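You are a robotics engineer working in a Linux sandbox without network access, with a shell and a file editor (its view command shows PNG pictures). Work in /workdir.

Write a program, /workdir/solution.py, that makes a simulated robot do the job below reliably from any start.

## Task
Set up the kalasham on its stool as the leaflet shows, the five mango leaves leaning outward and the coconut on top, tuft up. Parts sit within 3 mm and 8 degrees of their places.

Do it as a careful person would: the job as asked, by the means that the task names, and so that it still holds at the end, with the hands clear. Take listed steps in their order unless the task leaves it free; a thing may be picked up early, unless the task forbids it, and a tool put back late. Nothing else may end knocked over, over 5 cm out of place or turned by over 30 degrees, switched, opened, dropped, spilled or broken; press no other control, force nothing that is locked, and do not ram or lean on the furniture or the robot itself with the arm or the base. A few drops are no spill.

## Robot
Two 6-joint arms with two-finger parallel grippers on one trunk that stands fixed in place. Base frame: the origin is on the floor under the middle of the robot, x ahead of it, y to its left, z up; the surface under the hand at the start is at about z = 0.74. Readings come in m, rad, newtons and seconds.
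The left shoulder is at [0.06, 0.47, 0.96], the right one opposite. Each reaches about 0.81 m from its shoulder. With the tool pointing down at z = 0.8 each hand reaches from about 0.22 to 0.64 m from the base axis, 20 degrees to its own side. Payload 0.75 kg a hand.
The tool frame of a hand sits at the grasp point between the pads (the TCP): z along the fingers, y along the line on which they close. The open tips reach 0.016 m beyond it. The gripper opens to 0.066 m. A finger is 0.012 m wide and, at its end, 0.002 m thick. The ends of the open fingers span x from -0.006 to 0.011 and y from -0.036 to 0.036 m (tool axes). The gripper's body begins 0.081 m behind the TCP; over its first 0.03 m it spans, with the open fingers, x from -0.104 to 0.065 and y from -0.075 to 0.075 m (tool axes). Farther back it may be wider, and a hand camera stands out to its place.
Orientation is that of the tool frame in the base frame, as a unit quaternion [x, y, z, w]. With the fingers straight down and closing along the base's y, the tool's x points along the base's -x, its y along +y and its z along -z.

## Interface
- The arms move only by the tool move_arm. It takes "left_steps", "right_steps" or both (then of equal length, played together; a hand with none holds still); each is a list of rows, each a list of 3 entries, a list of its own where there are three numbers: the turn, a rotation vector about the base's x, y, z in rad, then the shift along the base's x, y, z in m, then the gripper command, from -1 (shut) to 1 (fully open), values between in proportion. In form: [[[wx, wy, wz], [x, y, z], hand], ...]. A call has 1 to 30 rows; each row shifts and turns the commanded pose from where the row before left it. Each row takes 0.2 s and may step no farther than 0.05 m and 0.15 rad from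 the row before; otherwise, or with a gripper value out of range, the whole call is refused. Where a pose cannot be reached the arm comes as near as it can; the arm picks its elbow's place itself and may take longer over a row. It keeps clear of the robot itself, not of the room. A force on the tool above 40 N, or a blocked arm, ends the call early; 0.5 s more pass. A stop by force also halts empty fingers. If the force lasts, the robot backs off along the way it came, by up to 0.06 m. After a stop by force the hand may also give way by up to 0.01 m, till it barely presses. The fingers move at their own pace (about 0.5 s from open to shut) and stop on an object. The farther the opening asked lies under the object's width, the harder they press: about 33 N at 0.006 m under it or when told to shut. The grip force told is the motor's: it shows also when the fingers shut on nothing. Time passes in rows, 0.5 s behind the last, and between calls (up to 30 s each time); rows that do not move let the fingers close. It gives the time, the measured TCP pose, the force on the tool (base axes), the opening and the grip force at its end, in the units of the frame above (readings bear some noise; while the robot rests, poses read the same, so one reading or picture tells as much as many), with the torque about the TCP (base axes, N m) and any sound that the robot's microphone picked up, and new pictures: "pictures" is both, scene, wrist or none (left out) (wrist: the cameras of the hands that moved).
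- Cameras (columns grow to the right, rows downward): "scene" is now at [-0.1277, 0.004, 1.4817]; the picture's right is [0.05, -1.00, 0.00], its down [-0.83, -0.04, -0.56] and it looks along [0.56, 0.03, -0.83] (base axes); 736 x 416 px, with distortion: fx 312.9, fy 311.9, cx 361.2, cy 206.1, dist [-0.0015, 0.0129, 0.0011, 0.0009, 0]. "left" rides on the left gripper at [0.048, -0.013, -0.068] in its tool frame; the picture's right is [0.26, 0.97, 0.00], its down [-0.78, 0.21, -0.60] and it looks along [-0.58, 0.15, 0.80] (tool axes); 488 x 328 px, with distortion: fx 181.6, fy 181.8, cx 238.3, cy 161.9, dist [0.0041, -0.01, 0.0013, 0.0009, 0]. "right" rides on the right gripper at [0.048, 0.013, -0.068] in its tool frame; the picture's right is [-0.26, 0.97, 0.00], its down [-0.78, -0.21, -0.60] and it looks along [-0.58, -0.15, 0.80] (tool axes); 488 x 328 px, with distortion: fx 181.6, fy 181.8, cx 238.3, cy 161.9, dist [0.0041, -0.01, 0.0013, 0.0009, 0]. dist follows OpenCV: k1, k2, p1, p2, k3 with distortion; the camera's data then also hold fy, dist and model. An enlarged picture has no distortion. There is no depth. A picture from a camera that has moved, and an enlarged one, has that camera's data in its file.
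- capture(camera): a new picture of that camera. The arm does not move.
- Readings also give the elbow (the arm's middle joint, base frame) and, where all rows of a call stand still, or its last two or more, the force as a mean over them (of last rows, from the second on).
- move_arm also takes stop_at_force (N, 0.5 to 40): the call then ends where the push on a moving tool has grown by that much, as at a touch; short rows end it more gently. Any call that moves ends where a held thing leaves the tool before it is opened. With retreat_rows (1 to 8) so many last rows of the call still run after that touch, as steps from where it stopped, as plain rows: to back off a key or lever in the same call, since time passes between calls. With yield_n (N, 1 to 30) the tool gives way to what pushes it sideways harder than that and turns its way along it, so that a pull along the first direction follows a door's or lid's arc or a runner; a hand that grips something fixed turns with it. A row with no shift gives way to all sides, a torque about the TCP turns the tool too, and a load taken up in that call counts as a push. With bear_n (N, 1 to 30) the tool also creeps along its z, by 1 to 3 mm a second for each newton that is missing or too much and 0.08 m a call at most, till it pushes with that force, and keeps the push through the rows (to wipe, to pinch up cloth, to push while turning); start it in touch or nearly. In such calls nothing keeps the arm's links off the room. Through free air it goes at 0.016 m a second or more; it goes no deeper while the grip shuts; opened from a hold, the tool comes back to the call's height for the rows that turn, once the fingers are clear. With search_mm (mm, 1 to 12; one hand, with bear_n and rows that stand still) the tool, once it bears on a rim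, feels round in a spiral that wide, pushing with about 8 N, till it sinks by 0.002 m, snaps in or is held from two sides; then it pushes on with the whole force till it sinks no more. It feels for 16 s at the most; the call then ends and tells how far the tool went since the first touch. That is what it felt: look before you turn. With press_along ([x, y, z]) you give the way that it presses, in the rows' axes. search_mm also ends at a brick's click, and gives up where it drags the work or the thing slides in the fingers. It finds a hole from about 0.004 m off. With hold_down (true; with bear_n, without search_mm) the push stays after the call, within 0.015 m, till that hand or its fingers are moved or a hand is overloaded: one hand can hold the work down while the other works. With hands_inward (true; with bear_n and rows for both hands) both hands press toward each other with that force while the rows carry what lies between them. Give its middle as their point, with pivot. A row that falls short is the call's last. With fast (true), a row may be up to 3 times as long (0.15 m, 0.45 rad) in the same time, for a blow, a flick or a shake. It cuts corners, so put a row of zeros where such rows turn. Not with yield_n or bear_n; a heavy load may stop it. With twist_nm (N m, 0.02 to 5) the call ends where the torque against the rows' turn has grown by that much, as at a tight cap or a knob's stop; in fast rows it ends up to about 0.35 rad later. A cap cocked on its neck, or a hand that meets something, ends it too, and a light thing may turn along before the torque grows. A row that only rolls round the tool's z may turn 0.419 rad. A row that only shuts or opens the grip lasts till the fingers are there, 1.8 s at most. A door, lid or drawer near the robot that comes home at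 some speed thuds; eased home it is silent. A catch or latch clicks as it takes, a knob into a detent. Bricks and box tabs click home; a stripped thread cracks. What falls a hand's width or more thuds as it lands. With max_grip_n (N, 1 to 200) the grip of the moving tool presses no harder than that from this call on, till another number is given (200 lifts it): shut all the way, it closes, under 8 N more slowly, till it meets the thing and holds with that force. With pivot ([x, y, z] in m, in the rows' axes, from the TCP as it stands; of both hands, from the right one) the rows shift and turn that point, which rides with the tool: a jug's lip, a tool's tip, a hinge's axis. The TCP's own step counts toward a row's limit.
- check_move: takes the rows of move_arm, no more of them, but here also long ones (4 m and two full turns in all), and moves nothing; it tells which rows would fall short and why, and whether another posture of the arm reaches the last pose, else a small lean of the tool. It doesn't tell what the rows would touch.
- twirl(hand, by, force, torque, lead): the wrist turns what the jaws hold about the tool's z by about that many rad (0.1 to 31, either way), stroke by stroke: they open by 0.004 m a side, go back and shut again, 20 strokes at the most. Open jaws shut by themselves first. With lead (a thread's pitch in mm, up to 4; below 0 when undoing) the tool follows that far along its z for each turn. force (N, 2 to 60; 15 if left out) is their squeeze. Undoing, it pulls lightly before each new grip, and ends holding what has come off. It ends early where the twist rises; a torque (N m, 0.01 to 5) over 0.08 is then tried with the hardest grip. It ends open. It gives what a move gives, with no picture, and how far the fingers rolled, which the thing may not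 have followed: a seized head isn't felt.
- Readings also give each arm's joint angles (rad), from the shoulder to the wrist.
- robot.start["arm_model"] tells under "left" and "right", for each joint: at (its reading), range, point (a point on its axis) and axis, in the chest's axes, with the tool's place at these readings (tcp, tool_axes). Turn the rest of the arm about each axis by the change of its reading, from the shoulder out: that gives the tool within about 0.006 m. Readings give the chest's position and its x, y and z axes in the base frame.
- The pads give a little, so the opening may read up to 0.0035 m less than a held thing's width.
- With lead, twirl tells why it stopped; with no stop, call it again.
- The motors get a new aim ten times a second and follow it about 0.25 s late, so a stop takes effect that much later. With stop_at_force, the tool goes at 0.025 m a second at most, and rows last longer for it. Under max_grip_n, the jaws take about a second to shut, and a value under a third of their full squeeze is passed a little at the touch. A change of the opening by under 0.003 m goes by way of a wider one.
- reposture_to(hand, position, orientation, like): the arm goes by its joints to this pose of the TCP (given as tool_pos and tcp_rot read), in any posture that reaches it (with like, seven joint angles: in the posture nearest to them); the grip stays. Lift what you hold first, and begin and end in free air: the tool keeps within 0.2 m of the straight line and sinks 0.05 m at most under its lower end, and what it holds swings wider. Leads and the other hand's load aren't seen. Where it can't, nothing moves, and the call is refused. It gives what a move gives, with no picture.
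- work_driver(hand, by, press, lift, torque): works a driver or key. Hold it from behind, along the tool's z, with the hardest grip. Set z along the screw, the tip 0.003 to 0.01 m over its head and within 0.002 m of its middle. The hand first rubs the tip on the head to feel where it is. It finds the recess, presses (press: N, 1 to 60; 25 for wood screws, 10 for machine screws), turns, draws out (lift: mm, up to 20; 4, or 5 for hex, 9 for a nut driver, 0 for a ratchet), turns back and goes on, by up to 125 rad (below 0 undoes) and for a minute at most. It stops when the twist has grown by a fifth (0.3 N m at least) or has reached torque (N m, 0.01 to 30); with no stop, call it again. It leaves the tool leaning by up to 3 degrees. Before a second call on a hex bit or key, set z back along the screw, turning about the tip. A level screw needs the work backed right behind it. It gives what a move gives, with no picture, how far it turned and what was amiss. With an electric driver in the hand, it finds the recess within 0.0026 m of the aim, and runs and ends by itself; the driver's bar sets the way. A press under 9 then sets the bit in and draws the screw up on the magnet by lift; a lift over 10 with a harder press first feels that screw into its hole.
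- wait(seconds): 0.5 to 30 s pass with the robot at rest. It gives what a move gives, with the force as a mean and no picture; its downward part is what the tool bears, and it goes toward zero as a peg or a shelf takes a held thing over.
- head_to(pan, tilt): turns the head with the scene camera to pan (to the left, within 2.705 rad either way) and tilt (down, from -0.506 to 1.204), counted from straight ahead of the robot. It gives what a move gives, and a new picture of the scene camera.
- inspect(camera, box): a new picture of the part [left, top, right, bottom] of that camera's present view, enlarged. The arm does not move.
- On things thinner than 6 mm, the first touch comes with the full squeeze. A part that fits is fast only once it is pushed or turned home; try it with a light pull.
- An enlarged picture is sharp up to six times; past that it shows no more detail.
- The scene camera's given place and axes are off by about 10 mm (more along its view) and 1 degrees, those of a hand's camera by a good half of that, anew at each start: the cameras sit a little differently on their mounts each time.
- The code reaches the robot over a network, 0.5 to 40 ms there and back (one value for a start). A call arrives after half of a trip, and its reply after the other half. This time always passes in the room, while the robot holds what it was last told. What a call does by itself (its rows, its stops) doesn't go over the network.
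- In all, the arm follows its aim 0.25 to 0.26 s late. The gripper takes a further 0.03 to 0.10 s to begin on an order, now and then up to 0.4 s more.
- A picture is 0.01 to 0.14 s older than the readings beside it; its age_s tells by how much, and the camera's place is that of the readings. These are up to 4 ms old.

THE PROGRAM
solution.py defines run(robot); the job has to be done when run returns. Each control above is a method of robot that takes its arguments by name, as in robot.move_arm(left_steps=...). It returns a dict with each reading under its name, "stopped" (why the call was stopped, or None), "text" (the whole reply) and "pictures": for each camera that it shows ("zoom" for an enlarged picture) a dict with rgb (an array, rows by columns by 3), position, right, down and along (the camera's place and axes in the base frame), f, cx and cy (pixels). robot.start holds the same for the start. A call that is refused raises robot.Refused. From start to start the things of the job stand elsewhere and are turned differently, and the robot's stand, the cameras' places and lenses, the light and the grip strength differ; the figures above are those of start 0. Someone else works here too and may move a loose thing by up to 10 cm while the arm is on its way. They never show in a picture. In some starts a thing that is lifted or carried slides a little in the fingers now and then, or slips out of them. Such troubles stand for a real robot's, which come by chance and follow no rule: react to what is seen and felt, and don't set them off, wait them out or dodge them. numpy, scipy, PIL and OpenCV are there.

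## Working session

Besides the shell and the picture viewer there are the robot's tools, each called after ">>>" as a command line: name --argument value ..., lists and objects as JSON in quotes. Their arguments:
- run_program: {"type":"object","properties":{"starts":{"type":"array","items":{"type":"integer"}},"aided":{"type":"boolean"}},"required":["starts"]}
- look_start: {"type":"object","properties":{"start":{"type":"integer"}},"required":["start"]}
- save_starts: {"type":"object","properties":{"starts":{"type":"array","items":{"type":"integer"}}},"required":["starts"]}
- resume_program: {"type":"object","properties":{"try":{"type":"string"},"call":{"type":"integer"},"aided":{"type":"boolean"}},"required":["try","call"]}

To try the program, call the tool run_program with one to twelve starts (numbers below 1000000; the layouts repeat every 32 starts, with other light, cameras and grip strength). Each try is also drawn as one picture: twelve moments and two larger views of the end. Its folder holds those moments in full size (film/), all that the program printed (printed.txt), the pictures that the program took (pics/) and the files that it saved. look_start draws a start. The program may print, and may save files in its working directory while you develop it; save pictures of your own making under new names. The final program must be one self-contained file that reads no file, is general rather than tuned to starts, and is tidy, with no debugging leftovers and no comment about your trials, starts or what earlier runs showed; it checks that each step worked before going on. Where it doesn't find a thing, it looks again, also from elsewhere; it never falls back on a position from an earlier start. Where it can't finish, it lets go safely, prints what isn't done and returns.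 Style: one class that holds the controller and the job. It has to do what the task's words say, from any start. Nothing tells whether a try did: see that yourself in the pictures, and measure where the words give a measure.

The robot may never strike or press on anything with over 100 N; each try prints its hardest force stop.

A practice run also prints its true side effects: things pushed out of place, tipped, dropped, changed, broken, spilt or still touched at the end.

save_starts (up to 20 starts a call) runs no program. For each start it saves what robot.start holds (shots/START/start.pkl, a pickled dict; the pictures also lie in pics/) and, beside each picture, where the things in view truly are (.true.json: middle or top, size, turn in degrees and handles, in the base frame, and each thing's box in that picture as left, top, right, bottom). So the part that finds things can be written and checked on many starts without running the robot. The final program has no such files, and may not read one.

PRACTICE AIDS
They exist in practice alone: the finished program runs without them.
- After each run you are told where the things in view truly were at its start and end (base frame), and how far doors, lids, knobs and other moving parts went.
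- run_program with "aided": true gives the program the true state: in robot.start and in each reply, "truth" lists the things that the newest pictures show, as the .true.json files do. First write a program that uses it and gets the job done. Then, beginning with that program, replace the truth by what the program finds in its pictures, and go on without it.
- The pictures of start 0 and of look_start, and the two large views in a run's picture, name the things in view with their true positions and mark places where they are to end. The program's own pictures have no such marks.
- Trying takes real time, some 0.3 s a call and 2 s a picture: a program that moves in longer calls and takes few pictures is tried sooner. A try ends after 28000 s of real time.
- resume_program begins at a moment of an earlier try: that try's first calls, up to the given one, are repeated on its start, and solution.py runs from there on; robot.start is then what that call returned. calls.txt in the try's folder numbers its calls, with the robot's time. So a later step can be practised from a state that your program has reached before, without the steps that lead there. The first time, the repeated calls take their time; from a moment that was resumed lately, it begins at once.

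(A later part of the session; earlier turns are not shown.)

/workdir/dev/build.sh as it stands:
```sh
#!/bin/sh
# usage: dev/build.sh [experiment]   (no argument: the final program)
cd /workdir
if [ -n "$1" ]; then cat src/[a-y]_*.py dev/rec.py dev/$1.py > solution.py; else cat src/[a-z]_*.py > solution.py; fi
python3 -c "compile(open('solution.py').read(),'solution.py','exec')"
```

```bash
cd /workdir && cat src/p_look.py dev/rec.py dev/t3.py
```

```text
    # ------------------------------------------------------------ finding and measuring

    def ground(self):
        return [(self.shape(name), self.at[name]) for name in ('table', 'board', 'rack', 'stand', 'stool')]

    def veiled(self, views, *but):
        """The views with all that could hide something in them but the named things."""
        things = self.solids(*FURNITURE, *but) + self.loads(*but)
        return [dict(view, blind=view['blind'] + things) for view in views]

    def looks(self, posts, points):
        """Views from posts: cameras, each with a posture that its hand is to take first, or with None."""
        views = [self.look(camera, points) for camera, q in posts if q is None]
        for hand, q in sorted([post for post in posts if post[1] is not None],
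                              key=lambda post: travel(post[1], self.wanted[post[0]])):
            if travel(q, self.wanted[hand]) > 1e-3:
                self.go(hand, q, still=3)
            views.append(self.look(hand, points))
        return views

    def views(self, cameras, points, *but):
        return self.veiled([self.look(camera, points) for camera in cameras], *but)

    def extent(self, name, margin=10 * MM):
        P = carry(self.where(name), self.shape(name)['sparse'])
        return np.vstack([P + margin * way for way in np.vstack([np.eye(3), -np.eye(3)])])

    def measure(self, spreads, views, tries=3):
        """Fits things (name: doubt) to views and notes those that are there. Gives the worth of each fit."""
        parts, best = [(self.shape(name), self.where(name), spread) for name, spread in spreads.items()], None
        for attempt in range(tries):
            results, moved = fit(parts, views, seed=attempt)
            results = [rated(kind_of(name), self.shape(name), result, moved) for name, result in zip(spreads, results)]
            if best is None or results[0]['worth'] > best[0]['worth']:
                best = results
            if best[0]['worth'] > 0.6:
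                break
        for name, result in zip(spreads, best):
            if result['worth'] > SURE:
                self.note(name, result['T'])
        return [result['worth'] for result in best]

    def see(self, views, kind, near=None, least=0.4):
        """Notes the loose parts of a kind that views show, in place of those they should have shown. Gives their names."""
        loose = [name for name in PARTS if kind_of(name) == kind and name not in self.done and not self.holder(name)]
        former = [self.at.pop(name) for name in loose
                  if name in self.at and (near is None or kind != 'leaf' or length(self.middle(name) - near) < 0.09)]
        missing = [name for name in loose if name not in self.at]
        known = self.solids(*FURNITURE) + self.loads()
        found = find(views, kind, self.shapes[kind], len(missing), known, self.ground(), self.at['board'], near, former, least)
        for name, result in zip(missing, found):
            self.note(name, result['T'])
        return missing[:len(found)]

    def survey(self, view, kinds=('coconut', 'pot', 'collar', 'marigold', 'ring', 'leaf')):
        """Notes the loose parts in an overview, the plain ones first, so that no look-alike takes their place."""
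        view = dict(view, T=self.head, white=self.white['scene'])
        for kind in [kind for kind in kinds if kind == 'leaf' or not self.see([view], kind, least=0.62)]:
            self.see([view], kind)

    def furnish(self, view):
        """Notes the board, and what stands by it, from the head's overview."""
        view = dict(view, T=self.head, white=self.white.get('scene', np.array([1.07, 1, 0.82])))
        board = guess_board(view)
        if board is None:
            raise Setback('the board is not in sight')
        (result,), _ = fit([(self.shapes['board'], board, doubt([4 * MM, 4 * MM, 0], [0, 0, DEG]))], [view])
        board = result['T']
        self.at.update(board=board, table=board, wall=board, rack=board, stand=board @ frame(p=(0.08, 0.31, 0.009)),
                       leaflet=guess_leaflet(view, board))
        for camera in ('scene',) + HANDS:
            white = table_white(view if camera == 'scene' else lens_view(self.lens[camera], camera_frame(self.lens[camera])), board)
            self.white[camera] = self.white.get('scene', view['white']) if white is None else white

    def prepare(self):
        """Finds the board and the stool, calibrates on it and finds the parts."""
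        for hand in HANDS:
            self.rest(hand)
        view = self.overview()
        self.furnish(view)
        stool = guess_stool(view)
        if stool is None:
            raise Setback('the stool is not in sight')
        self.at['stool'] = stool
        if not self.calibrate():
            raise Setback('the cameras could not be calibrated on the stool')
        self.furnish(view)
        self.at['stool'] = self.squared(self.at['stool'], view)
        self.survey(view)
        self.ready = True

    def squared(self, stool, view):
        """The stool's frame turned by whole dots, so that it suits the stool's sides."""
        best = best_turn(self.shapes['stool'], stool, np.arange(4) * 22.5, [dict(view, T=self.head)])['T']
        turn = bearing((inverse(stool) @ best)[:3, 0])
        return stool @ frame(spin(2, turn - wrap(turn, 22.5 * DEG)))

    def follow_stool(self):
        """Measures the stool again, looks for it if it has been moved, and takes what stands on it along."""
        old, level = self.at['stool'], doubt([2.5 * MM, 2.5 * MM, 0], [0, 0, 1.5 * DEG])
        if self.measure({'stool': level}, self.views(['scene'], self.extent('stool', 15 * MM), 'stool'))[0] < SURE:
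            view = self.overview()
            stool = guess_stool(view)
            if stool is None:
                raise Setback('the stool is not in sight')
            stool = self.squared(stool, view)
            turn = wrap(bearing(stool[:3, 0]) - bearing(old[:3, 0]), 90 * DEG)
            self.at['stool'] = frame(spin(2, turn) @ old[:3, :3], np.r_[stool[:2, 3], old[2, 3]])
            for name in self.done:
                self.at[name] = self.at['stool'] @ inverse(old) @ self.at[name]
            self.measure({'stool': level}, self.views(['scene'], self.extent('stool', 15 * MM), 'stool'))

    def look_down(self, spot):
        """Views of a place on the table: from the nearer hand if one can see it, and from the head."""
        points = spot + box_skin(0, np.array([0.12, 0.12, 0.02]), 1)
        for hand in HANDS:
            self.rest(hand)
        views = [self.look('scene', points)]
        for hand in sorted(HANDS, key=lambda hand: -SIDE[hand] * spot[1]):
            if self.held[hand]:
                continue
            self.opening[hand] = WIDEST
            q = self.viewpoints(hand, spot, 0.18, 0.24, 35 * DEG)[:200]
            q = q[self.clearance(hand, q, self.obstacles(hand)) > 10 * MM]
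            eyes = (linkage(self.arm[hand], q)[0] @ self.arm[hand]['mount'])[:, :3, 3]
            others = [thing for thing in self.solids(*FURNITURE) if length(carry(thing[1], thing[0]['middle']) - spot) > 0.04]
            free = room(np.linspace(spot + 20 * MM * UP, eyes, 14), others).min(0)
            worth = np.minimum(free, 0.02) * 30 + 2 * unit(eyes - spot)[:, 2] - 0.5 * travel(q, self.wanted[hand])
            if len(q):
                self.go(hand, q[worth.argmax()], still=3)
                return [self.look(hand, points)] + views
        return views

    def locate(self, name):
        """Looks at a loose part from close by. Gives the names of the parts of its kind that lie there."""
        spot = self.middle(name)
        return self.see(self.look_down(spot), kind_of(name), spot)

    def search(self, name):
        """Looks for a part that isn't where it was: with the head, then along the table with the hands."""
        for hand in HANDS:
            self.rest(hand)
        self.survey(self.overview(), [kind_of(name)])
        for y, x in zip(*combinations((-0.3, -0.45, -0.15, 0.0, 0.15, 0.3, 0.45), (0.09, -0.09))):
            if any(kind_of(other) == kind_of(name) and other in self.at and other not in self.done for other in PARTS):
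                return
            spot = carry(self.at['board'], (x, y, 0))
            self.see(self.look_down(spot), kind_of(name), spot)
        raise Setback(f'the {kind_of(name)} is not to be found')

    def insight(self, camera, T, parts, focus, things):
        """What a camera at a frame would tell of where each of the parts (shape, frame) is about a point."""
        view, gains = dict(lens_view(self.lens[camera], T), blind=[]), []
        for shape, at in parts:
            others = before(view, shape, at, things + [part for part in parts if part[1] is not at])
            P, _, normal, _ = outline(view, shape, at, others)
            J = normal_motion(view, P, normal, focus)[:, :3] * np.exp(-length(P - focus) / 0.05)[:, None] * MM
            gains.append(J.T @ J * ((4.8 if camera == 'scene' else 2.7) * facing(view, shape, at)) ** 2)
        return np.array(gains)

    def best_view(self, hand, q, parts, focus, things, near, known=0):
        """Of some postures, one near a given one in which a hand's camera and the head's add most to what is known
        of parts (shape, frame) about a point. Gives it, and what each of the two cameras tells there."""
        options = []
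        for posture in q:
            limbs = self.limbs(hand, posture, self.opening[hand])
            mine = self.insight(hand, limbs[0][1] @ self.arm[hand]['mount'], parts, focus, things + limbs[:1])
            head = self.insight('scene', self.head, parts, focus, things + limbs)
            cost = blur(known + mine + head) + 0.3 * blur(mine) + 0.15 * travel(posture, near)
            options.append((cost, posture, mine, head))
        return min(options, key=lambda option: option[0])[1:]

    def lookouts(self, hand, parts, focus, things, known=0):
        """Posts that tell where parts (shape, frame) are about a point: the head, and one or two of a free hand."""
        self.opening[hand] = WIDEST
        q = self.viewpoints(hand, focus, 0.16, 0.26, 8 * DEG, 3000)[:300]
        q = q[self.clearance(hand, q, things + parts) > 12 * MM]
        eyes = (linkage(self.arm[hand], q)[0] @ self.arm[hand]['mount'])[:, :3, 3]
        in_sight = 20 * room(np.linspace(focus + 0.25 * (eyes - focus), eyes, 12), things).min(0)
        posts, other, near = [('scene', None)], self.head[:3, 3], self.wanted[hand]
        for _ in range(min(len(q), 2)):
            promise = (np.sin(angle(eyes - focus, other - focus)) + in_sight - 0.3 * travel(q, near)
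                       + self.random.uniform(0, 0.3, len(q)))
            near, mine, head = self.best_view(hand, q[np.argsort(-promise)[:12]], parts, focus, things, near, known)
            known, other = known + mine, eyes[travel(q, near).argmin()]
            posts.append((hand, near))
            if blur(known + head) < 0.62:
                break
        return posts


# ======== development harness
import pickle, time, sys, os, traceback, copy
np.set_printoptions(precision=3, suppress=True, linewidth=170)
TRUE=dict(ring='pot ring',pot='kalasham pot',marigold='marigold',collar='collar',coconut='coconut',leaf='mango',stool='stool')
STATE=('arm','head','mount','nominal','at','held','opening','wanted','drag','aim','white','done','reply','lens','random')
class Recorder:
    def __init__(s,robot):
        s.robot=robot; s.start=robot.start; s.Refused=robot.Refused; s.n=0; s.file=open('log.pkl','wb'); s.truth={}; s.keep(robot.start); s.put('start',{},robot.start)
    def keep(s,r):
        if r.get('truth'): s.truth=r['truth']
    def put(s,name,kw,r):
        r=dict(r); r['pictures']={c:{k:v for k,v in p.items() if k!='rgb'} for c,p in r.get('pictures',{}).items()}
        pickle.dump((name,kw,r),s.file); s.file.flush()
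    def __getattr__(s,name):
        def call(**kw):
            r=getattr(s.robot,name)(**kw); s.n+=1; s.put(name,kw,r); s.keep(r)
            odd=[l for l in r.get('text','').split('\n') if 'reach' in l or 'sound' in l or 'hear' in l or 'microphone' in l]
            if r.get('stopped') or odd:
                with open('log.txt','a') as f: print('!! call',s.n,r.get('stopped'),odd,file=f)
            return r
        return call
def true(robot,name): return [t for t in robot.start['truth'] if name in t['name']]
def slim(view): return {k:v for k,v in view.items() if k not in('tones','blind','hsv')}
def drawn(view,items,size=330):
    im=np.ascontiguousarray(view['rgb'][...,::-1]); al=[outline(view,sh,T,[it for j,it in enumerate(items) if j!=k]) for k,(sh,T) in enumerate(items)]
    a=np.vstack([project(view,carry(T,sh['sparse'])) for sh,T in items]); a=np.clip(a,0,im.shape[1::-1]); c=(a.min(0)+a.max(0))/2; h=max((a.max(0)-a.min(0)).max()/2*1.25,20); k=size/2/h
    im=cv2.warpAffine(im,np.column_stack([k*np.eye(2),size/2-k*c]),(size,size),flags=cv2.INTER_CUBIC)
    for P,uv,n,kind in al:
        for p in uv: cv2.circle(im,tuple(int(x*16) for x in (p-c)*k+size/2),12,(255,255,0),-1,cv2.LINE_AA,4)
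    return im
_mf,_ml=make_fingers,make_limb
def make_fingers(o): return dict(_mf(o),tag=('make_fingers',o))
def make_limb(a,b): return dict(_ml(a,b),tag=('make_limb',a,b))
RATED=[]; _rated=rated
def rated(kind,shape,result,views):
    r=_rated(kind,shape,result,views); RATED.append((r,views)); return r
class Dev(Kalasham):
    def say(s,*a):
        with open('log.txt','a') as f: print('%4d %4.0fs'%(s.robot.n,s.reply['clock']),*a,file=f)
    def look(s,*a,**k):
        v=super().look(*a,**k); v['call']=s.robot.n; return v
    def packed(s,v):
        names={id(x):n for n,x in s.shapes.items()}
        d={k:v[k] for k in('T','f','c','camera','q','white','doubt','call') if k in v}
        d['blind']=[(names.get(id(x)) or x.get('tag',('make_housing',)),T) for x,T in v['blind']]
        if v['rgb'].shape[1]>800: d['rgb']=v['rgb']
        return d
    def state(s):
        d={k:getattr(s,k) for k in vars(s) if k not in('robot','shapes','grasps','crowds')}; d['reply']={k:v for k,v in s.reply.items() if k!='pictures'}
        d['lens']={c:dict(p,rgb=np.zeros(p['rgb'].shape[:2]+(0,),np.uint8)) for c,p in s.lens.items()}; return d
    def snap(s,tag,*args):
        os.makedirs('snap',exist_ok=True); pickle.dump((s.state(),args,s.robot.truth),open('snap/%04d_%s.pkl'%(s.robot.n,tag),'wb'))
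    def versus(s,name):
        t=[x for x in s.robot.truth if TRUE.get(kind_of(name),'?') in x['name']]
        if not t or not(name in s.at or s.holder(name)): return ''
        c=s.middle(name)+getattr(s,'gauge',0); x=min(t,key=lambda x:length(c-x['centre'])); T=s.where(name)
        return 'err%s tilt %.0f/%d'%(((c-x['centre'])*1000).round().astype(int),angle(T[:3,2],UP)/DEG,x['tilt'])
    def picture(s,tag,names,views):
        items=[(s.shape(n),s.where(n)) for n in names if n in s.at or s.holder(n)]
        if items: os.makedirs('fits',exist_ok=True); cv2.imwrite('fits/%04d_%s.jpg'%(s.robot.n,tag),np.hstack([drawn(v,items) for v in views]),[1,88])
    def best_rated(s,step=1):
        r=RATED[:]; RATED.clear(); i=max(range(0,len(r),step),key=lambda i:r[i][0]['worth']); return r[i:i+step],len(r)//step
    def measure(s,spreads,views,*a):
        RATED.clear(); old={n:s.where(n) for n in spreads}; s.snap('measure',spreads,[s.packed(v) for v in views]); w=super().measure(spreads,views,*a); R,tries=s.best_rated(len(spreads))
        for n,(r,v) in zip(spreads,R): s.say('  fit',n,'%.2f'%r['worth'],' '.join('%.2f/%d'%x for x in r['per_view']),'moved %.1fmm %.1f°'%(length(carry(old[n],s.shape(n)['middle'])-carry(r['T'],s.shape(n)['middle']))*1000,angle(old[n][:3,2],r['T'][:3,2])/DEG),s.versus(n))
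        s.picture(list(spreads)[0],spreads,R[0][1]); return w
    def measure_load(s,hand,*a):
        RATED.clear(); name,G=s.held[hand]; s.snap('load',hand); ok=super().measure_load(hand,*a); ((r,v),),tries=s.best_rated(); D=inverse(s.tool(hand))@r['T']
        s.say('  load',name,'%.2f'%r['worth'],' '.join('%.2f/%d'%x for x in r['per_view']),'tries',tries,'shift',((carry(D@inverse(G),FINGERTIP)-FINGERTIP)*1000).round(1),'turn',(rotvec((D@inverse(G))[:3,:3])/DEG).round(),'w %.1f'%(s.width(hand)*1000),s.versus(name))
        s.picture('load',[name],v); return ok
    def see(s,views,kind,near=None,least=0.4):
        RATED.clear(); s.snap('see',[s.packed(v) for v in views],kind,near); f=super().see(views,kind,near,least)
        w=lambda n:max([r['worth'] for r,_ in RATED if length(carry(r['T'],s.shape(n)['middle'])-s.middle(n))<1e-5],default=0)
        s.say('  see',kind,views[0]['camera'],[n+' %.2f '%w(n)+s.versus(n) for n in f]); s.picture('see'+kind,f,views); return f
    def misfit(s,name):
        m=super().misfit(name); T,S=s.where(name),s.seat_for(name); s.say('  misfit',name,((T-S)[:3,3]*1000).round(1),'%.1f°'%(m[2]/DEG)); return m
    def settle(s,hand,goal,onward,point=FINGERTIP,*a,**k):
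        n=s.robot.n; super().settle(hand,goal,onward,point,*a,**k); s.say('  settle x%d'%(s.robot.n-n),(s.miss(hand,goal,point)*1000).round(1))
    def grip(s,hand,opening):
        goal=linkage(s.arm[hand],s.wanted[hand])[0]; a=s.miss(hand,goal,FINGERTIP); super().grip(hand,opening)
        s.say('  grip',hand,'miss',(a*1000).round(1),'->',(s.miss(hand,goal,FINGERTIP)*1000).round(1),'w %.1f'%(s.width(hand)*1000),'F',s.reply[hand+'_finger_force'],'lean %.0f'%(angle(goal[:3,2],-UP)/DEG))
    def approach(s,hand,name,g): s.say('approach',hand,name,'w%.0f'%(g['width']*1000),'tip',(carry(g['at'],FINGERTIP)*1000).round(),'cost %.1f'%g['cost']); super().approach(hand,name,g)
    def place(s,hand,*a): s.say('place',hand,s.held[hand][0]); return super().place(hand,*a)
    def route(s,hand,goal,sway):
        r=super().route(hand,goal,sway)
        if r is None: s.say('  no route',hand,'%.0f'%(sway/DEG))
        return r
    def lookouts(s,*a,**k):
        p=super().lookouts(*a,**k); s.say('  posts',len(p)-1); return p
    def centre_marigold(s): s.say('CENTRE marigold'); return super().centre_marigold()
    def put_down(s,hand): s.say('put down',hand); return super().put_down(hand)
    def pass_over(s,hand): s.say('pass',hand); return super().pass_over(hand)
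    def seated(s,name,*a):
        ok=super().seated(name,*a); s.say('SEATED' if ok else 'NOT SEATED',name,(s.astray[name][:2]*1000).round(1) if name in('ring','pot','collar','coconut') else ''); return ok
    def calibrate(s):
        ok=super().calibrate(); t=[x for x in s.robot.start.get('truth',[]) if 'stool' in x['name']]
        if t: s.gauge=np.r_[(t[0]['centre']-s.at['stool'][:3,3])[:2],0]
        s.say('calibrated',ok,getattr(s,'gauge',None)); return ok
    def report(s,t):
        s.say('SETBACK' if 'Setback' in t else 'END',t)
        if sys.exc_info()[0] not in(None,Setback): s.say('!! CRASH',traceback.format_exc())
    def play(s,hand,way,still=0,**o):
        super().play(hand,way,still,**o)
        if sys._getframe(1).f_code.co_name=='draw_out': s.say('  draw',(s.tool(hand)[:3,3]*1000).round(1),s.reply[hand+'_contact_force'],s.reply[hand+'_finger_force'],'w %.1f'%(s.width(hand)*1000))
    def review(s): s.snap('review'); s.say('review'); super().review(); s.say('reviewed',s.done)
    def advance(s,name): s.snap('advance',name); return super().advance(name)
def run(robot):
    k=Dev(Recorder(robot)); t0=time.process_time()
    k.prepare(); k.say({n:'%.0f'%(angle(T[:3,2],UP)/DEG) for n,T in k.at.items() if n in PARTS})
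    def attempt(f,*a):
        try: return f(*a)
        except Setback as e: k.report('Setback: %s'%e)
    for name in [n for n in LEAVES if n in k.at and k.at[n][2,2]>0.9][:1]+['coconut']*int('coconut' in k.at and k.at['coconut'][2,2]<0.8):
        for trial in range(2):
            found=attempt(k.locate,name)
            if not found: break
            name=max(found,key=lambda n:k.at[n][2,2]); k.snap('advance',name)
            attempt(k.take,name); h=k.holder(name)
            if h:
                attempt(k.put_down,h); attempt(k.rest,h); attempt(k.locate,name); break
    k.say('cpu',time.process_time()-t0)
```

```bash
cd /workdir && grep -n "^def \|^[A-Z_, ]* = " src/a_math.py src/b_arm.py src/c_solids.py src/d_vision.py src/e_dots.py src/f_find.py | cut -c1-170; cat dev/snap.py; cat dev/ed.py; cat dev/brief.sh dev/log.sh
```

```text
src/a_math.py:14:MM = 0.001
src/a_math.py:15:DEG = np.pi / 180
src/a_math.py:16:EX, EY, UP = np.eye(3)
src/a_math.py:21:def unit(v):
src/a_math.py:26:def length(v):
src/a_math.py:30:def limited(v, most):
src/a_math.py:34:def rot(v):
src/a_math.py:38:def spin(axis, a):
src/a_math.py:41:    R = np.zeros(np.shape(a) + (3, 3))
src/a_math.py:48:def rotvec(R):
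src/a_math.py:52:def angle(a, b):
src/a_math.py:56:def wrap(a, period=2 * np.pi):
src/a_math.py:60:def heading(a):
src/a_math.py:64:def bearing(v):
src/a_math.py:68:def swing(a, b):
src/a_math.py:73:def axes(z, y):
src/a_math.py:80:def frame(R=np.eye(3), p=(0, 0, 0)):
src/a_math.py:81:    T = np.zeros(np.broadcast_shapes(np.shape(R)[:-2], np.shape(p)[:-1]) + (4, 4))
src/a_math.py:86:def inverse(T):
src/a_math.py:87:    R = np.swapaxes(T[..., :3, :3], -1, -2)
src/a_math.py:91:def carry(T, P):
src/a_math.py:93:    P = np.asarray(P, float)
src/a_math.py:98:def into(T, P):
src/a_math.py:102:def shifted(T, d):
src/a_math.py:106:def turned(T, w, about):
src/a_math.py:107:    R = rot(w)
src/a_math.py:111:def combinations(*choices):
src/a_math.py:116:def gap(A, B):
src/b_arm.py:5:HANDS = ('left', 'right')
src/b_arm.py:6:SIDE = {'left': 1.0, 'right': -1.0}
src/b_arm.py:7:OTHER = {'left': 'right', 'right': 'left'}
src/b_arm.py:8:LOWEST = np.array([-2.0, -1.2, 0.42, -2.95, 0.22, -2.95])
src/b_arm.py:9:HIGHEST = np.array([2.0, 1.17, 2.85, 2.95, 2.1, 2.95])
src/b_arm.py:10:WRIST_TO_TCP = 0.1997
src/b_arm.py:11:FLANGE = np.array([[0, 0, 1.0], [0, 1, 0], [-1, 0, 0]])
src/b_arm.py:13:ERROR_SPREAD = np.r_[[0.015] * 3, [0.05] * 3, [4 * MM] * 3, [2 * MM] * 3, [6 * MM] * 3, [0.01] * 3]
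src/b_arm.py:15:FRICTION = np.array([4.5, 12, 5, 2, 2, 4]) / 1000
src/b_arm.py:16:SAG = np.array([0, 50, 25, 120, 50, 0]) / 1000
src/b_arm.py:17:RUN_UP = np.array([10, 16, 16, 30, 26, 30]) / 1000
src/b_arm.py:20:def make_arm(hand, mount, errors=np.zeros(len(ERROR_SPREAD))):
src/b_arm.py:26:def linkage(arm, q):
src/b_arm.py:37:def postures(arm, T, flip=1.0):
src/b_arm.py:46:    M = spin(1, np.pi / 2 - shoulder - fold - bend) @ spin(2, -waist) @ T[..., :3, :3] @ FLANGE.T
src/b_arm.py:52:def levers(arm, q, point):
src/b_arm.py:57:def slack(q):
src/b_arm.py:62:def rest_posture(hand):
src/b_arm.py:66:def travel(a, b):
src/c_solids.py:6:PLAIN, GREEN, VEIN = 0, 1, 2
src/c_solids.py:7:TABLE, FELT = 0.74, 0.749
src/c_solids.py:8:EMPTY, WIDEST = 0.0004, 0.066
src/c_solids.py:9:WORK_AREA = np.array([(x, y, z) for x in (0.19, 0.88) for y in (-0.58, 0.58) for z in (TABLE, 0.88)])
src/c_solids.py:12:def box_distance(P, middle, half):
src/c_solids.py:17:def box_skin(middle, half, pitch):
src/c_solids.py:19:    P = np.stack(grid, -1).reshape(-1, 3)
src/c_solids.py:23:def resample(line, count):
src/c_solids.py:29:def stroke(line, count, kind=PLAIN):
src/c_solids.py:31:    P = resample(line, count + 1)
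src/c_solids.py:35:def circle(radius, z, count=48, middle=(0, 0, 0)):
src/c_solids.py:40:def joined(strokes):
src/c_solids.py:44:def solid(distance, edges, skin):
src/c_solids.py:51:def lathe(outline, creases, flanks):
src/c_solids.py:89:def smooth(points, count=40):
src/c_solids.py:96:def rectangle(half_x, half_y, z, counts, x=0.0):
src/c_solids.py:101:def make_collar(flange=52.5, under=16.0, deck=19.0, cup=(29.7, 26.4, 24.0), bore=(20.1, 14.0), spigot=22.6,
src/c_solids.py:126:def make_leaf(stem=(1.45, 4.1, 24.8), span=92.8, lean=(29.5, 44.7, 57.6), fold=(0.11, 0.45), vein=0.8,
src/c_solids.py:178:def make_ring(outer=35.0, inner=30.0, half=11.0, bevel=1.2):
src/c_solids.py:186:def make_pot(foot=(26.0, 4.0), belly=(32.2, 39.8, 47.7, 49.9, 45.8, 36.9, 30.1), neck=(27.5, 27.5), lip=34.2,
src/c_solids.py:194:def make_marigold(radius=43.8, tube=8.0):
src/c_solids.py:207:def make_coconut(body=(12.4, 24.4, 35.1, 40.9, 40.8, 35.3, 27.6, 17.6), tuft=(14.6, 14.0, 14.2, 13.4), top=136.0):
src/c_solids.py:213:def make_block(half, middle=(0, 0, 0), pitch=6 * MM):
src/c_solids.py:224:def make_stool(side=144.0, slab=19.5, recess=35.6, depth=6.0):
src/c_solids.py:238:FINGER = np.array([(x, y, z) for xs, ys, z in (((-3, 9), (0, 2), 16), ((-29, 35), (2, 25), -52), ((-30, 33), (2, 27), -81))
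src/c_solids.py:240:FINGER_FACES = np.unique(ConvexHull(FINGER).equations.round(6), axis=0)
src/c_solids.py:241:HOUSING = np.array([((0, 0, -94), (24, 76, 13)), ((48, 0, -78), (17, 23, 13)), ((-65, 0, -124), (39, 24, 24)),
src/c_solids.py:245:def finger_distance(P, opening):
src/c_solids.py:246:    P = np.stack([P[..., 0], np.abs(P[..., 1]) - opening / 2, P[..., 2]], -1)
src/c_solids.py:251:def finger_skin():
src/c_solids.py:262:def make_fingers(opening):
src/c_solids.py:268:def make_housing():
src/c_solids.py:274:def gripper_probes(size=16):
src/c_solids.py:279:        P = P[np.argsort(P[:, np.ptp(P, axis=0).argmax()], kind='stable')]
src/c_solids.py:290:def gripper_room(T, opening, things, cap=14 * MM):
src/c_solids.py:304:def make_limb(a, b, radius=36 * MM):
src/c_solids.py:313:def make_shapes():
src/c_solids.py:323:def room(P, things, cap=30 * MM):
src/c_solids.py:339:def lowered(shape, T, way, things, start=25 * MM):
src/c_solids.py:341:    P = carry(T, shape['skin'])
src/c_solids.py:342:    P = P[P[:, 2] < P[:, 2].min() + 25 * MM]
src/d_vision.py:5:def camera_frame(picture):
src/d_vision.py:10:def lens_view(picture, T):
src/d_vision.py:14:def mosaic(views):
src/d_vision.py:32:def project(view, P):
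src/d_vision.py:33:    Q = into(view['T'], P)
src/d_vision.py:37:def rays(view, uv):
src/d_vision.py:42:def on_plane(view, uv, z):
src/d_vision.py:47:def in_picture(view, uv, margin=2):
src/d_vision.py:52:def sample(image, uv):
src/d_vision.py:58:def tones(view):
src/d_vision.py:66:def hidden(shape, T, P, eye, margin, pitch):
src/d_vision.py:83:def before(view, shape, T, things):
src/d_vision.py:91:def outline(view, shape, T, others=()):
src/d_vision.py:95:    P, D = carry(T, P), D @ T[:3, :3].T
src/d_vision.py:105:def edge_strength(view, uv, normal, kind, span):
src/d_vision.py:120:def nearest_edges(strength, width):
src/d_vision.py:131:def doubt(shift, turn):
src/d_vision.py:136:def swinging(tool, middle, shift, turn):
src/d_vision.py:144:VIEW_DOUBT = (doubt(0.5 * MM, 0.1 * DEG), doubt(1.5 * MM, 0.3 * DEG))
src/d_vision.py:145:SURE = 0.45
src/d_vision.py:148:def normal_motion(view, P, normal, about):
src/d_vision.py:150:    Q = into(view['T'], P)
src/d_vision.py:156:def blur(gains):
src/d_vision.py:161:def fit(parts, views, search=True, seed=0):
src/d_vision.py:187:                J = np.zeros((len(P), size))
src/d_vision.py:191:        J = np.vstack([item[6] for item in found])
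src/e_dots.py:3:STOOL_TOP = FELT + 30 * MM
src/e_dots.py:4:DOT_CIRCLE = 50.5 * MM
src/e_dots.py:7:def stool_dots(T):
src/e_dots.py:12:def yellow_dots(view, size):
src/e_dots.py:31:def dot_size(view, middle):
src/e_dots.py:35:def guess_stool(view):
src/e_dots.py:37:    P = on_plane(view, yellow_dots(view, dot_size(view, WORK_AREA.mean(0))), STOOL_TOP)
src/e_dots.py:49:def match_dots(view, stool, leeway):
src/e_dots.py:51:    P = stool_dots(stool)
src/e_dots.py:66:            H = cv2.findHomography(flat[good, :2], seen[nearest[good]])[0] if good.sum() >= 8 else None
src/e_dots.py:76:def calibrated(sightings, mounts, head, stool):
src/e_dots.py:90:        T = state[1] if arm is None else linkage(arm, view['q'])[0] @ arm['mount']
src/e_dots.py:99:            J = np.zeros((len(off), len(u)))
src/e_dots.py:104:            W = np.linalg.inv(play @ play.T + 0.15 ** 2 * np.eye(len(off)))
src/f_find.py:4:COLOURS = dict(felt=(-11, 11, 0.35), leaf=(128, 72, 0.17), pot=(15, 11, 0.28), collar=(40, 13, 0.42),
src/f_find.py:7:RESTS = dict(ring=[(0, 0, 1), (90, 0, 8)], pot=[(0, 0, 1), (53, 0, 12), (100, 0, 12)], marigold=[(0, 0, 1)],
src/f_find.py:10:SLOTS = frame(p=[(0.02, -0.16 - 0.05 * slot, 0.002) for slot in range(5)])
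src/f_find.py:13:def table_white(view, board):
src/f_find.py:24:def likeness(view, kind):
src/f_find.py:37:def silhouette(uv, shape, pitch):
src/f_find.py:48:def cover(view, things):
src/f_find.py:52:        P = carry(T, shape['skin'])
src/f_find.py:54:        P = P[depth > 0.02]
src/f_find.py:62:def guess_board(view):
src/f_find.py:79:def guess_leaflet(view, board):
src/f_find.py:90:        T = board @ frame(spin(2, yaw) @ spin(1, 27 * DEG), np.column_stack([x, y, 0 * x + TABLE - FELT]))
src/f_find.py:102:def rest_turns(kind):
src/f_find.py:109:def patches(view, kind, shape, known, board):
src/f_find.py:135:def guesses(view, kind, shape, patch, like, shown):
src/f_find.py:144:        P = (shape.get('blade', shape['skin']) - shape['middle']) @ R.T
src/f_find.py:153:        T = frame(R, on_plane(view, box[:2] + np.array([column, row]) / k, height) - R @ shape['middle'])
src/f_find.py:159:def shade(view, kind, P):
src/f_find.py:164:def fill(view, kind, shape, T):
src/f_find.py:166:    P = carry(T, shape['blade'][::3] if 'blade' in shape else shape['sparse'])
src/f_find.py:167:    P = P[in_picture(view, project(view, P))]
src/f_find.py:169:        P = P[~hidden(other, at, P, view['T'][:3, 3], -MM, 2 * MM)]
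src/f_find.py:173:def facing(view, shape, T):
src/f_find.py:181:def rated(kind, shape, result, views):
src/f_find.py:183:    T = result['T']
src/f_find.py:190:def best_turn(shape, T, turns, views):
src/f_find.py:197:def distinct(shape, candidates, count):
src/f_find.py:209:def likeliest(views, kind, shape, frames, surfaces):
src/f_find.py:216:        T = lowered(shape, T, ray, ground)
src/f_find.py:219:            T = lowered(shape, result['T'], ray, ground) if len(views) == 1 else result['T']
src/f_find.py:222:            T = result['T']
src/f_find.py:232:def find(views, kind, shape, count, known, ground, board, near, former, least):
"restores the program's state at a snapshot of a run"
import tools
from tools import *
exec(compile(open('/workdir/dev/rec.py').read(),'rec.py','exec'),tools.__dict__)
from tools import Dev, drawn, TRUE
from functools import cache
SHAPES=make_shapes(); GRASPS={k:make_grasps(k,SHAPES[k]) for k in SEATS}
log_of=cache(load_log)
class Again:
    "gives the logged replies again"
    def __init__(s,folder,n,truth): s.L=log_of(folder); s.n=n; s.truth=truth; s.start=s.L[0][2]
    def __getattr__(s,name):
        def call(**kw):
            s.n+=1; assert s.L[s.n][0]==name,(s.n,name); r=with_rgb(s.L[s.n][2]); s.truth=r.get('truth') or s.truth; return r
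        return call
class Off(Dev):
    def say(s,*a): s.lines.append(' '.join(map(str,a))); s.loud and print(s.lines[-1])
    def snap(s,*a): pass
    def picture(s,tag,names,views):
        items=[(s.shape(n),s.where(n)) for n in names if n in s.at or s.holder(n)]
        if items and s.draw: s.shots.append(np.hstack([drawn(v,items) for v in views]))
    def unpacked(s,d):
        v=dict(d,blind=[(s.shapes[x] if isinstance(x,str) else getattr(tools,x[0])(*x[1:]),T) for x,T in d['blind']])
        if 'rgb' not in v: v['rgb']=cv2.imread(s.robot.L[d['call']][2]['pictures']['zoom']['file'])[...,::-1].copy()
        return v
def restore(file,loud=True,draw=True):
    folder=os.path.dirname(os.path.dirname(file)); state,args,*truth=pickle.load(open(file,'rb')); k=Off.__new__(Off); k.tried=[]; k.astray={}; k.relays={}; k.crowds={}; k.__dict__.update(state)
    k.shapes,k.grasps,k.loud,k.draw,k.lines,k.shots=SHAPES,GRASPS,loud,draw,[],[]; k.robot=Again(folder,int(os.path.basename(file)[:4]),truth[0] if truth else [])
    return k,args
def snaps(run,pat='*'): return sorted(glob.glob(f'/workdir/runs/{run}/snap/{pat}.pkl'))
def sheet(ims,cols=2,path='/tmp/v.png',scale=1):
    h=max(i.shape[0] for i in ims); w=max(i.shape[1] for i in ims); ims=[np.pad(i,((0,h-i.shape[0]),(0,w-i.shape[1]),(0,0))) for i in ims]; ims+=[0*ims[0]]*(-len(ims)%cols)
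    cv2.imwrite(path,cv2.resize(np.vstack([np.hstack(ims[i:i+cols]) for i in range(0,len(ims),cols)]),None,fx=scale,fy=scale,interpolation=cv2.INTER_AREA))
def sub(path,a,b):
    path='/workdir/src/'+path if '/' not in path else path
    s=open(path).read(); assert a in s,(path,a[:60]); open(path,'w').write(s.replace(a,b,1))
def between(path,a,b,new):
    path='/workdir/src/'+path if '/' not in path else path
    s=open(path).read(); i=s.index(a); j=s.index(b,i) if b else len(s); open(path,'w').write(s[:i]+new+s[j:])
#!/bin/sh
# usage: dev/brief.sh run [pattern]
for d in /workdir/runs/$1_start*; do echo "== $d"; grep -E "${2:-approach|load|misfit|SEATED|SETBACK|!!|pass|put|cpu}" $d/log.txt | cut -c1-150; done
#!/bin/sh
# usage: dev/log.sh run from to [exclude]
awk -v a=$2 -v b=$3 '{n=($1=="!!")?$3:$1} n+0>=a && n+0<=b' /workdir/runs/$1/log.txt | grep -vE "${4:-^$}" | cut -c1-${W:-150} | sed 's/  */ /g'
```

```bash
cd /workdir && export OMP_NUM_THREADS=1 OPENBLAS_NUM_THREADS=1; cat dev/dry.py; dev/build.sh t1; (time timeout 550 python3 dev/dry.py 7) 2>&1 | tail -8; grep -E "SEATED|SETB|!!|END" /tmp/dry/log.txt | tail -20
```

```text
"runs the job on a kinematic stand-in with blank pictures, to catch slips of the pen"
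import p1, tools
from p1 import *
exec(compile(open('/workdir/dev/rec.py').read(),'rec.py','exec'),tools.__dict__)
from tools import Dev, Recorder, os
def inspect(s,camera,box):
    p=dict(s.start['pictures'][camera]); z=p['rgb'].shape[1]/(box[2]-box[0])
    p.update(rgb=np.full_like(p['rgb'],100),f=p['f']*z,cx=(p['cx']-box[0])*z,cy=(p['cy']-box[1])*z); return dict(pictures=dict(zoom=p))
Fake.inspect=inspect
tools._rated=lambda kind,shape,result,views:dict(result,worth=1)
class Dry(Dev):
    def see(s,views,kind,near=None,least=0): return [n for n in PARTS if kind_of(n)==kind and n in s.at and n not in s.done and length(s.middle(n)-near)<.09]
    def misfit(s,name): a,b,c=super().misfit(name); return max(a-.001,0),b,c
    def asked(s,hand,q): return linkage(s.nominal[hand],q)[0]
    def pinch(s,hand,tool,grasp): s.gw=grasp['width']; super().pinch(hand,tool,grasp)
    def grip(s,hand,opening): super().grip(hand,opening or s.gw)
tools.fit=lambda parts,views,search=True,seed=0:([dict(T=p[1],match=1,count=50,per_view=[(1,25)]*len(views)) for p in parts],views)
def dry(n,quiet=False):
    w=world(n); os.makedirs('/tmp/dry',exist_ok=True); f=Fake('runs/011_start34'); os.chdir('/tmp/dry')
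    k=Dry(Recorder(f)); k.at=w.at; k.robot.truth={}; k.white={c:np.ones(3) for c in k.lens}; fails=0; t0=time.process_time(); log=[]
    k.snap=k.picture=lambda *a:None
    if quiet: k.say=lambda *a:log.append(a[0])
    for h in HANDS: k.rest(h)
    k.ready=True; k.patience=4; k.report=lambda t:print(n,t); k.work(); k.finish()
    os.chdir('/workdir'); print(n,'done',len(k.done),'clock %.0f'%k.reply['clock'],'calls',k.robot.n,'cpu %.0f'%(time.process_time()-t0),'pass',log.count('pass'),'put',log.count('put down'),flush=True)
def quiet(n): dry(n,True)
if __name__=='__main__':
    cv2.setNumThreads(1); A=[int(a) for a in sys.argv[1:]]
    if len(A)==1: dry(A[0])
    else:
        from multiprocessing import Pool
        Pool(2).map(quiet,A or range(32),1)
7 The kalasham is set up.
7 done 10 clock 562 calls 413 cpu 57 pass 0 put 0

real	1m0.332s
user	0m58.868s
sys	0m0.924s
  35   35s SEATED ring [0. 0.]
  72   74s SEATED pot [0. 0.]
 103  113s SEATED marigold 
 140  157s SEATED collar [0. 0.]
 171  196s SEATED leaf5 
 207  240s SEATED leaf4 
 243  280s SEATED leaf2 
 316  397s SEATED leaf1 
 363  469s SEATED leaf3 
 408  525s SEATED coconut [0. 0.]
  36   41s SEATED ring [0. 0.]
  72   79s SEATED pot [0. 0.]
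 103  116s SEATED marigold 
 139  155s SEATED collar [0. 0.]
 174  192s SEATED leaf3 
 222  257s SEATED leaf4 
 262  325s SEATED leaf1 
 302  389s SEATED leaf2 
 360  485s SEATED leaf5 
 404  541s SEATED coconut [0. 0.]
```

>>> run_program --starts '[96,98,101,102,105,108]' --aided true

```text
start 96: the program ran to its end; ended at 1395 s after 659 calls; force stops 0; side effects: none; picture: runs/022_start96/film.png
truly, at the start (base frame, m): kalasham stool middle [0.497, -0.019, 0.764], turned -34.0 degrees; brass pot ring middle [0.333, 0.012, 0.759], turned 84.0 degrees; kalasham pot middle [0.525, 0.152, 0.798], turned 9.0 degrees; marigold ring middle [0.447, 0.361, 0.757], turned 4.0 degrees; brass leaf collar middle [0.376, -0.211, 0.765], turned -7.0 degrees; enamel mango leaf middle [0.553, -0.17, 0.797], turned 0.0 degrees; enamel mango leaf middle [0.428, -0.329, 0.751], turned 30.0 degrees; enamel mango leaf middle [0.583, -0.234, 0.751], turned -39.0 degrees; enamel mango leaf middle [0.61, -0.469, 0.741], turned -56.0 degrees; enamel mango leaf middle [0.577, -0.376, 0.746], turned -20.0 degrees; turmeric coconut middle [0.688, 0.288, 0.808], turned -59.0 degrees; red felt board middle [0.5, -0.01, 0.753], turned -90.0 degrees
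truly, at the end (base frame, m): kalasham stool middle [0.497, -0.019, 0.764], turned -34.0 degrees; brass pot ring middle [0.497, -0.02, 0.783], turned -19.0 degrees; kalasham pot middle [0.497, -0.021, 0.835], turned -7.0 degrees; marigold ring middle [0.497, -0.021, 0.859], turned 83.0 degrees; brass leaf collar middle [0.497, -0.023, 0.885], turned -53.0 degrees; enamel mango leaf middle [0.471, 0.053, 0.932], turned 109.0 degrees; enamel mango leaf middle [0.562, -0.067, 0.932], turned -35.0 degrees; enamel mango leaf middle [0.474, -0.098, 0.932], turned -107.0 degrees; enamel mango leaf middle [0.56, 0.026, 0.932], turned 37.0 degrees; enamel mango leaf middle [0.418, -0.024, 0.932], turned -179.0 degrees; turmeric coconut middle [0.497, -0.022, 0.95], turned -15.0 degrees
10 done

start 98: the program ran to its end; ended at 1363 s after 652 calls; force stops 0; side effects: none; picture: runs/022_start98/film.png
truly, at the start (base frame, m): kalasham stool middle [0.552, -0.035, 0.764], turned 117.0 degrees; brass pot ring middle [0.449, 0.162, 0.76], turned -173.0 degrees; kalasham pot middle [0.368, 0.052, 0.798], turned -86.0 degrees; marigold ring middle [0.409, 0.325, 0.757], turned -31.0 degrees; brass leaf collar middle [0.429, -0.227, 0.765], turned 94.0 degrees; enamel mango leaf middle [0.328, -0.093, 0.741], turned -90.0 degrees; enamel mango leaf middle [0.612, -0.29, 0.751], turned 155.0 degrees; enamel mango leaf middle [0.6, -0.459, 0.741], turned -60.0 degrees; enamel mango leaf middle [0.583, -0.25, 0.751], turned -40.0 degrees; enamel mango leaf middle [0.507, -0.371, 0.747], turned 60.0 degrees; turmeric coconut middle [0.6, 0.153, 0.817], turned -49.0 degrees; red felt board middle [0.499, -0.002, 0.753], turned -89.0 degrees
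truly, at the end (base frame, m): kalasham stool middle [0.548, -0.033, 0.764], turned 117.0 degrees; brass pot ring middle [0.547, -0.033, 0.783], turned -113.0 degrees; kalasham pot middle [0.546, -0.034, 0.835], turned -89.0 degrees; marigold ring middle [0.546, -0.034, 0.859], turned 53.0 degrees; brass leaf collar middle [0.546, -0.034, 0.885], turned 30.0 degrees; enamel mango leaf middle [0.618, -0.067, 0.932], turned -24.0 degrees; enamel mango leaf middle [0.468, -0.05, 0.932], turned -168.0 degrees; enamel mango leaf middle [0.598, 0.025, 0.932], turned 48.0 degrees; enamel mango leaf middle [0.507, 0.035, 0.932], turned 120.0 degrees; enamel mango leaf middle [0.537, -0.113, 0.932], turned -96.0 degrees; turmeric coconut middle [0.546, -0.034, 0.95], turned -72.0 degrees
10 done

start 101: the program ran to its end; ended at 632 s after 335 calls; force stops 0; side effects: none; picture: runs/022_start101/film.png
truly, at the start (base frame, m): kalasham stool middle [0.484, -0.027, 0.764], turned -91.0 degrees; brass pot ring middle [0.298, 0.051, 0.76], turned 1.0 degrees; kalasham pot middle [0.534, 0.166, 0.798], turned -75.0 degrees; marigold ring middle [0.313, 0.262, 0.757], turned -90.0 degrees; brass leaf collar middle [0.349, -0.222, 0.765], turned -5.0 degrees; enamel mango leaf middle [0.503, -0.179, 0.767], turned 127.0 degrees; enamel mango leaf middle [0.326, -0.035, 0.747], turned -9.0 degrees; enamel mango leaf middle [0.529, -0.244, 0.751], turned -52.0 degrees; enamel mango leaf middle [0.566, -0.37, 0.751], turned -97.0 degrees; enamel mango leaf middle [0.391, -0.335, 0.75], turned -180.0 degrees; turmeric coconut middle [0.45, 0.318, 0.817], turned -154.0 degrees; red felt board middle [0.454, -0.027, 0.753], turned -91.0 degrees
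truly, at the end (base frame, m): kalasham stool middle [0.484, -0.028, 0.764], turned -91.0 degrees; brass pot ring middle [0.484, -0.028, 0.783], turned -45.0 degrees; kalasham pot middle [0.483, -0.029, 0.835], turned -125.0 degrees; marigold ring middle [0.484, -0.03, 0.859], turned 134.0 degrees; brass leaf collar middle [0.484, -0.029, 0.885], turned -55.0 degrees; enamel mango leaf middle [0.503, -0.179, 0.767], turned 127.0 degrees; enamel mango leaf middle [0.326, -0.035, 0.747], turned -9.0 degrees; enamel mango leaf middle [0.529, -0.244, 0.751], turned -52.0 degrees; enamel mango leaf middle [0.566, -0.37, 0.751], turned -97.0 degrees; enamel mango leaf middle [0.391, -0.335, 0.75], turned -180.0 degrees; turmeric coconut middle [0.45, 0.318, 0.817], turned -154.0 degrees
3 done

start 102: the program ran to its end; ended at 1295 s after 610 calls; force stops 0; side effects: none; picture: runs/022_start102/film.png
truly, at the start (base frame, m): kalasham stool middle [0.389, -0.063, 0.764], turned -145.0 degrees; brass pot ring middle [0.31, 0.108, 0.76], turned 71.0 degrees; kalasham pot middle [0.466, 0.117, 0.798], turned 89.0 degrees; marigold ring middle [0.437, 0.297, 0.757], turned -169.0 degrees; brass leaf collar middle [0.318, -0.265, 0.765], turned -88.0 degrees; enamel mango leaf middle [0.53, -0.251, 0.751], turned -64.0 degrees; enamel mango leaf middle [0.519, -0.138, 0.751], turned 6.0 degrees; enamel mango leaf middle [0.384, -0.41, 0.751], turned 101.0 degrees; enamel mango leaf middle [0.518, -0.415, 0.746], turned -86.0 degrees; enamel mango leaf middle [0.608, -0.336, 0.747], turned 179.0 degrees; turmeric coconut middle [0.608, 0.253, 0.817], turned 73.0 degrees; red felt board middle [0.45, -0.06, 0.753], turned -90.0 degrees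; kalasham leaflet middle [0.743, -0.047, 0.873], turned -91.0 degrees
truly, at the end (base frame, m): kalasham stool middle [0.388, -0.062, 0.764], turned -146.0 degrees; brass pot ring middle [0.388, -0.063, 0.783], turned 177.0 degrees; kalasham pot middle [0.388, -0.064, 0.835], turned 45.0 degrees; marigold ring middle [0.39, -0.064, 0.859], turned -128.0 degrees; brass leaf collar middle [0.387, -0.063, 0.885], turned 157.0 degrees; enamel mango leaf middle [0.37, 0.014, 0.932], turned 103.0 degrees; enamel mango leaf middle [0.356, -0.136, 0.932], turned -113.0 degrees; enamel mango leaf middle [0.455, -0.023, 0.932], turned 31.0 degrees; enamel mango leaf middle [0.309, -0.056, 0.932], turned 175.0 degrees; enamel mango leaf middle [0.445, -0.118, 0.932], turned -41.0 degrees; turmeric coconut middle [0.387, -0.064, 0.95], turned 40.0 degrees
10 done

start 105: the program ran to its end; ended at 39 s after 74 calls; force stops 0; side effects: none; picture: runs/022_start105/film.png
truly, at the start (base frame, m): kalasham stool middle [0.531, -0.06, 0.764], turned -91.0 degrees; brass pot ring middle [0.347, -0.008, 0.76], turned 119.0 degrees; kalasham pot middle [0.544, 0.089, 0.798], turned -163.0 degrees; marigold ring middle [0.43, 0.294, 0.757], turned -111.0 degrees; brass leaf collar middle [0.341, -0.218, 0.765], turned -161.0 degrees; enamel mango leaf middle [0.545, -0.229, 0.751], turned 144.0 degrees; enamel mango leaf middle [0.546, -0.407, 0.748], turned 137.0 degrees; enamel mango leaf middle [0.535, -0.494, 0.741], turned -148.0 degrees; enamel mango leaf middle [0.44, -0.374, 0.751], turned 160.0 degrees; enamel mango leaf middle [0.624, -0.365, 0.751], turned -125.0 degrees; turmeric coconut middle [0.653, 0.23, 0.817], turned -12.0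 degrees; red felt board middle [0.501, -0.059, 0.753], turned -91.0 degrees
truly, at the end (base frame, m): kalasham stool middle [0.531, -0.06, 0.764], turned -91.0 degrees; brass pot ring middle [0.347, -0.008, 0.76], turned 119.0 degrees; kalasham pot middle [0.544, 0.089, 0.798], turned -163.0 degrees; marigold ring middle [0.43, 0.294, 0.757], turned -111.0 degrees; brass leaf collar middle [0.341, -0.218, 0.765], turned -161.0 degrees; enamel mango leaf middle [0.545, -0.229, 0.751], turned 144.0 degrees; enamel mango leaf middle [0.546, -0.407, 0.748], turned 137.0 degrees; enamel mango leaf middle [0.535, -0.494, 0.741], turned -148.0 degrees; enamel mango leaf middle [0.44, -0.374, 0.751], turned 160.0 degrees; enamel mango leaf middle [0.624, -0.365, 0.751], turned -125.0 degrees; turmeric coconut middle [0.653, 0.23, 0.817], turned -12.0 degrees
0 done

start 108: the program ran to its end; ended at 1022 s after 463 calls; force stops 0; side effects: none; picture: runs/022_start108/film.png
truly, at the start (base frame, m): kalasham stool middle [0.497, 0.004, 0.764], turned 85.0 degrees; brass pot ring middle [0.275, -0.063, 0.757], turned 71.0 degrees; kalasham pot middle [0.52, 0.165, 0.798], turned -90.0 degrees; marigold ring middle [0.365, 0.357, 0.757], turned -62.0 degrees; brass leaf collar middle [0.332, -0.213, 0.765], turned -62.0 degrees; enamel mango leaf middle [0.601, -0.325, 0.747], turned 108.0 degrees; enamel mango leaf middle [0.389, -0.369, 0.751], turned 149.0 degrees; enamel mango leaf middle [0.597, -0.418, 0.741], turned -2.0 degrees; enamel mango leaf middle [0.52, -0.203, 0.761], turned -173.0 degrees; enamel mango leaf middle [0.468, -0.412, 0.747], turned -7.0 degrees; turmeric coconut middle [0.545, 0.375, 0.817], turned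 -111.0 degrees; red felt board middle [0.45, -0.01, 0.753], turned -90.0 degrees
truly, at the end (base frame, m): kalasham stool middle [0.497, 0.004, 0.764], turned 85.0 degrees; brass pot ring middle [0.497, 0.003, 0.783], turned -54.0 degrees; kalasham pot middle [0.496, 0.003, 0.835], turned -113.0 degrees; marigold ring middle [0.496, 0.003, 0.859], turned 24.0 degrees; brass leaf collar middle [0.495, 0.002, 0.885], turned -133.0 degrees; enamel mango leaf middle [0.481, 0.08, 0.932], turned 101.0 degrees; enamel mango leaf middle [0.65, -0.05, 0.78], turned 170.0 degrees; enamel mango leaf middle [0.565, 0.041, 0.932], turned 29.0 degrees; enamel mango leaf middle [0.521, -0.203, 0.761], turned -173.0 degrees; enamel mango leaf middle [0.552, -0.053, 0.932], turned -43.0 degrees; turmeric coconut middle [0.545, 0.375, 0.817], turned -111.0 degrees
7 done
```

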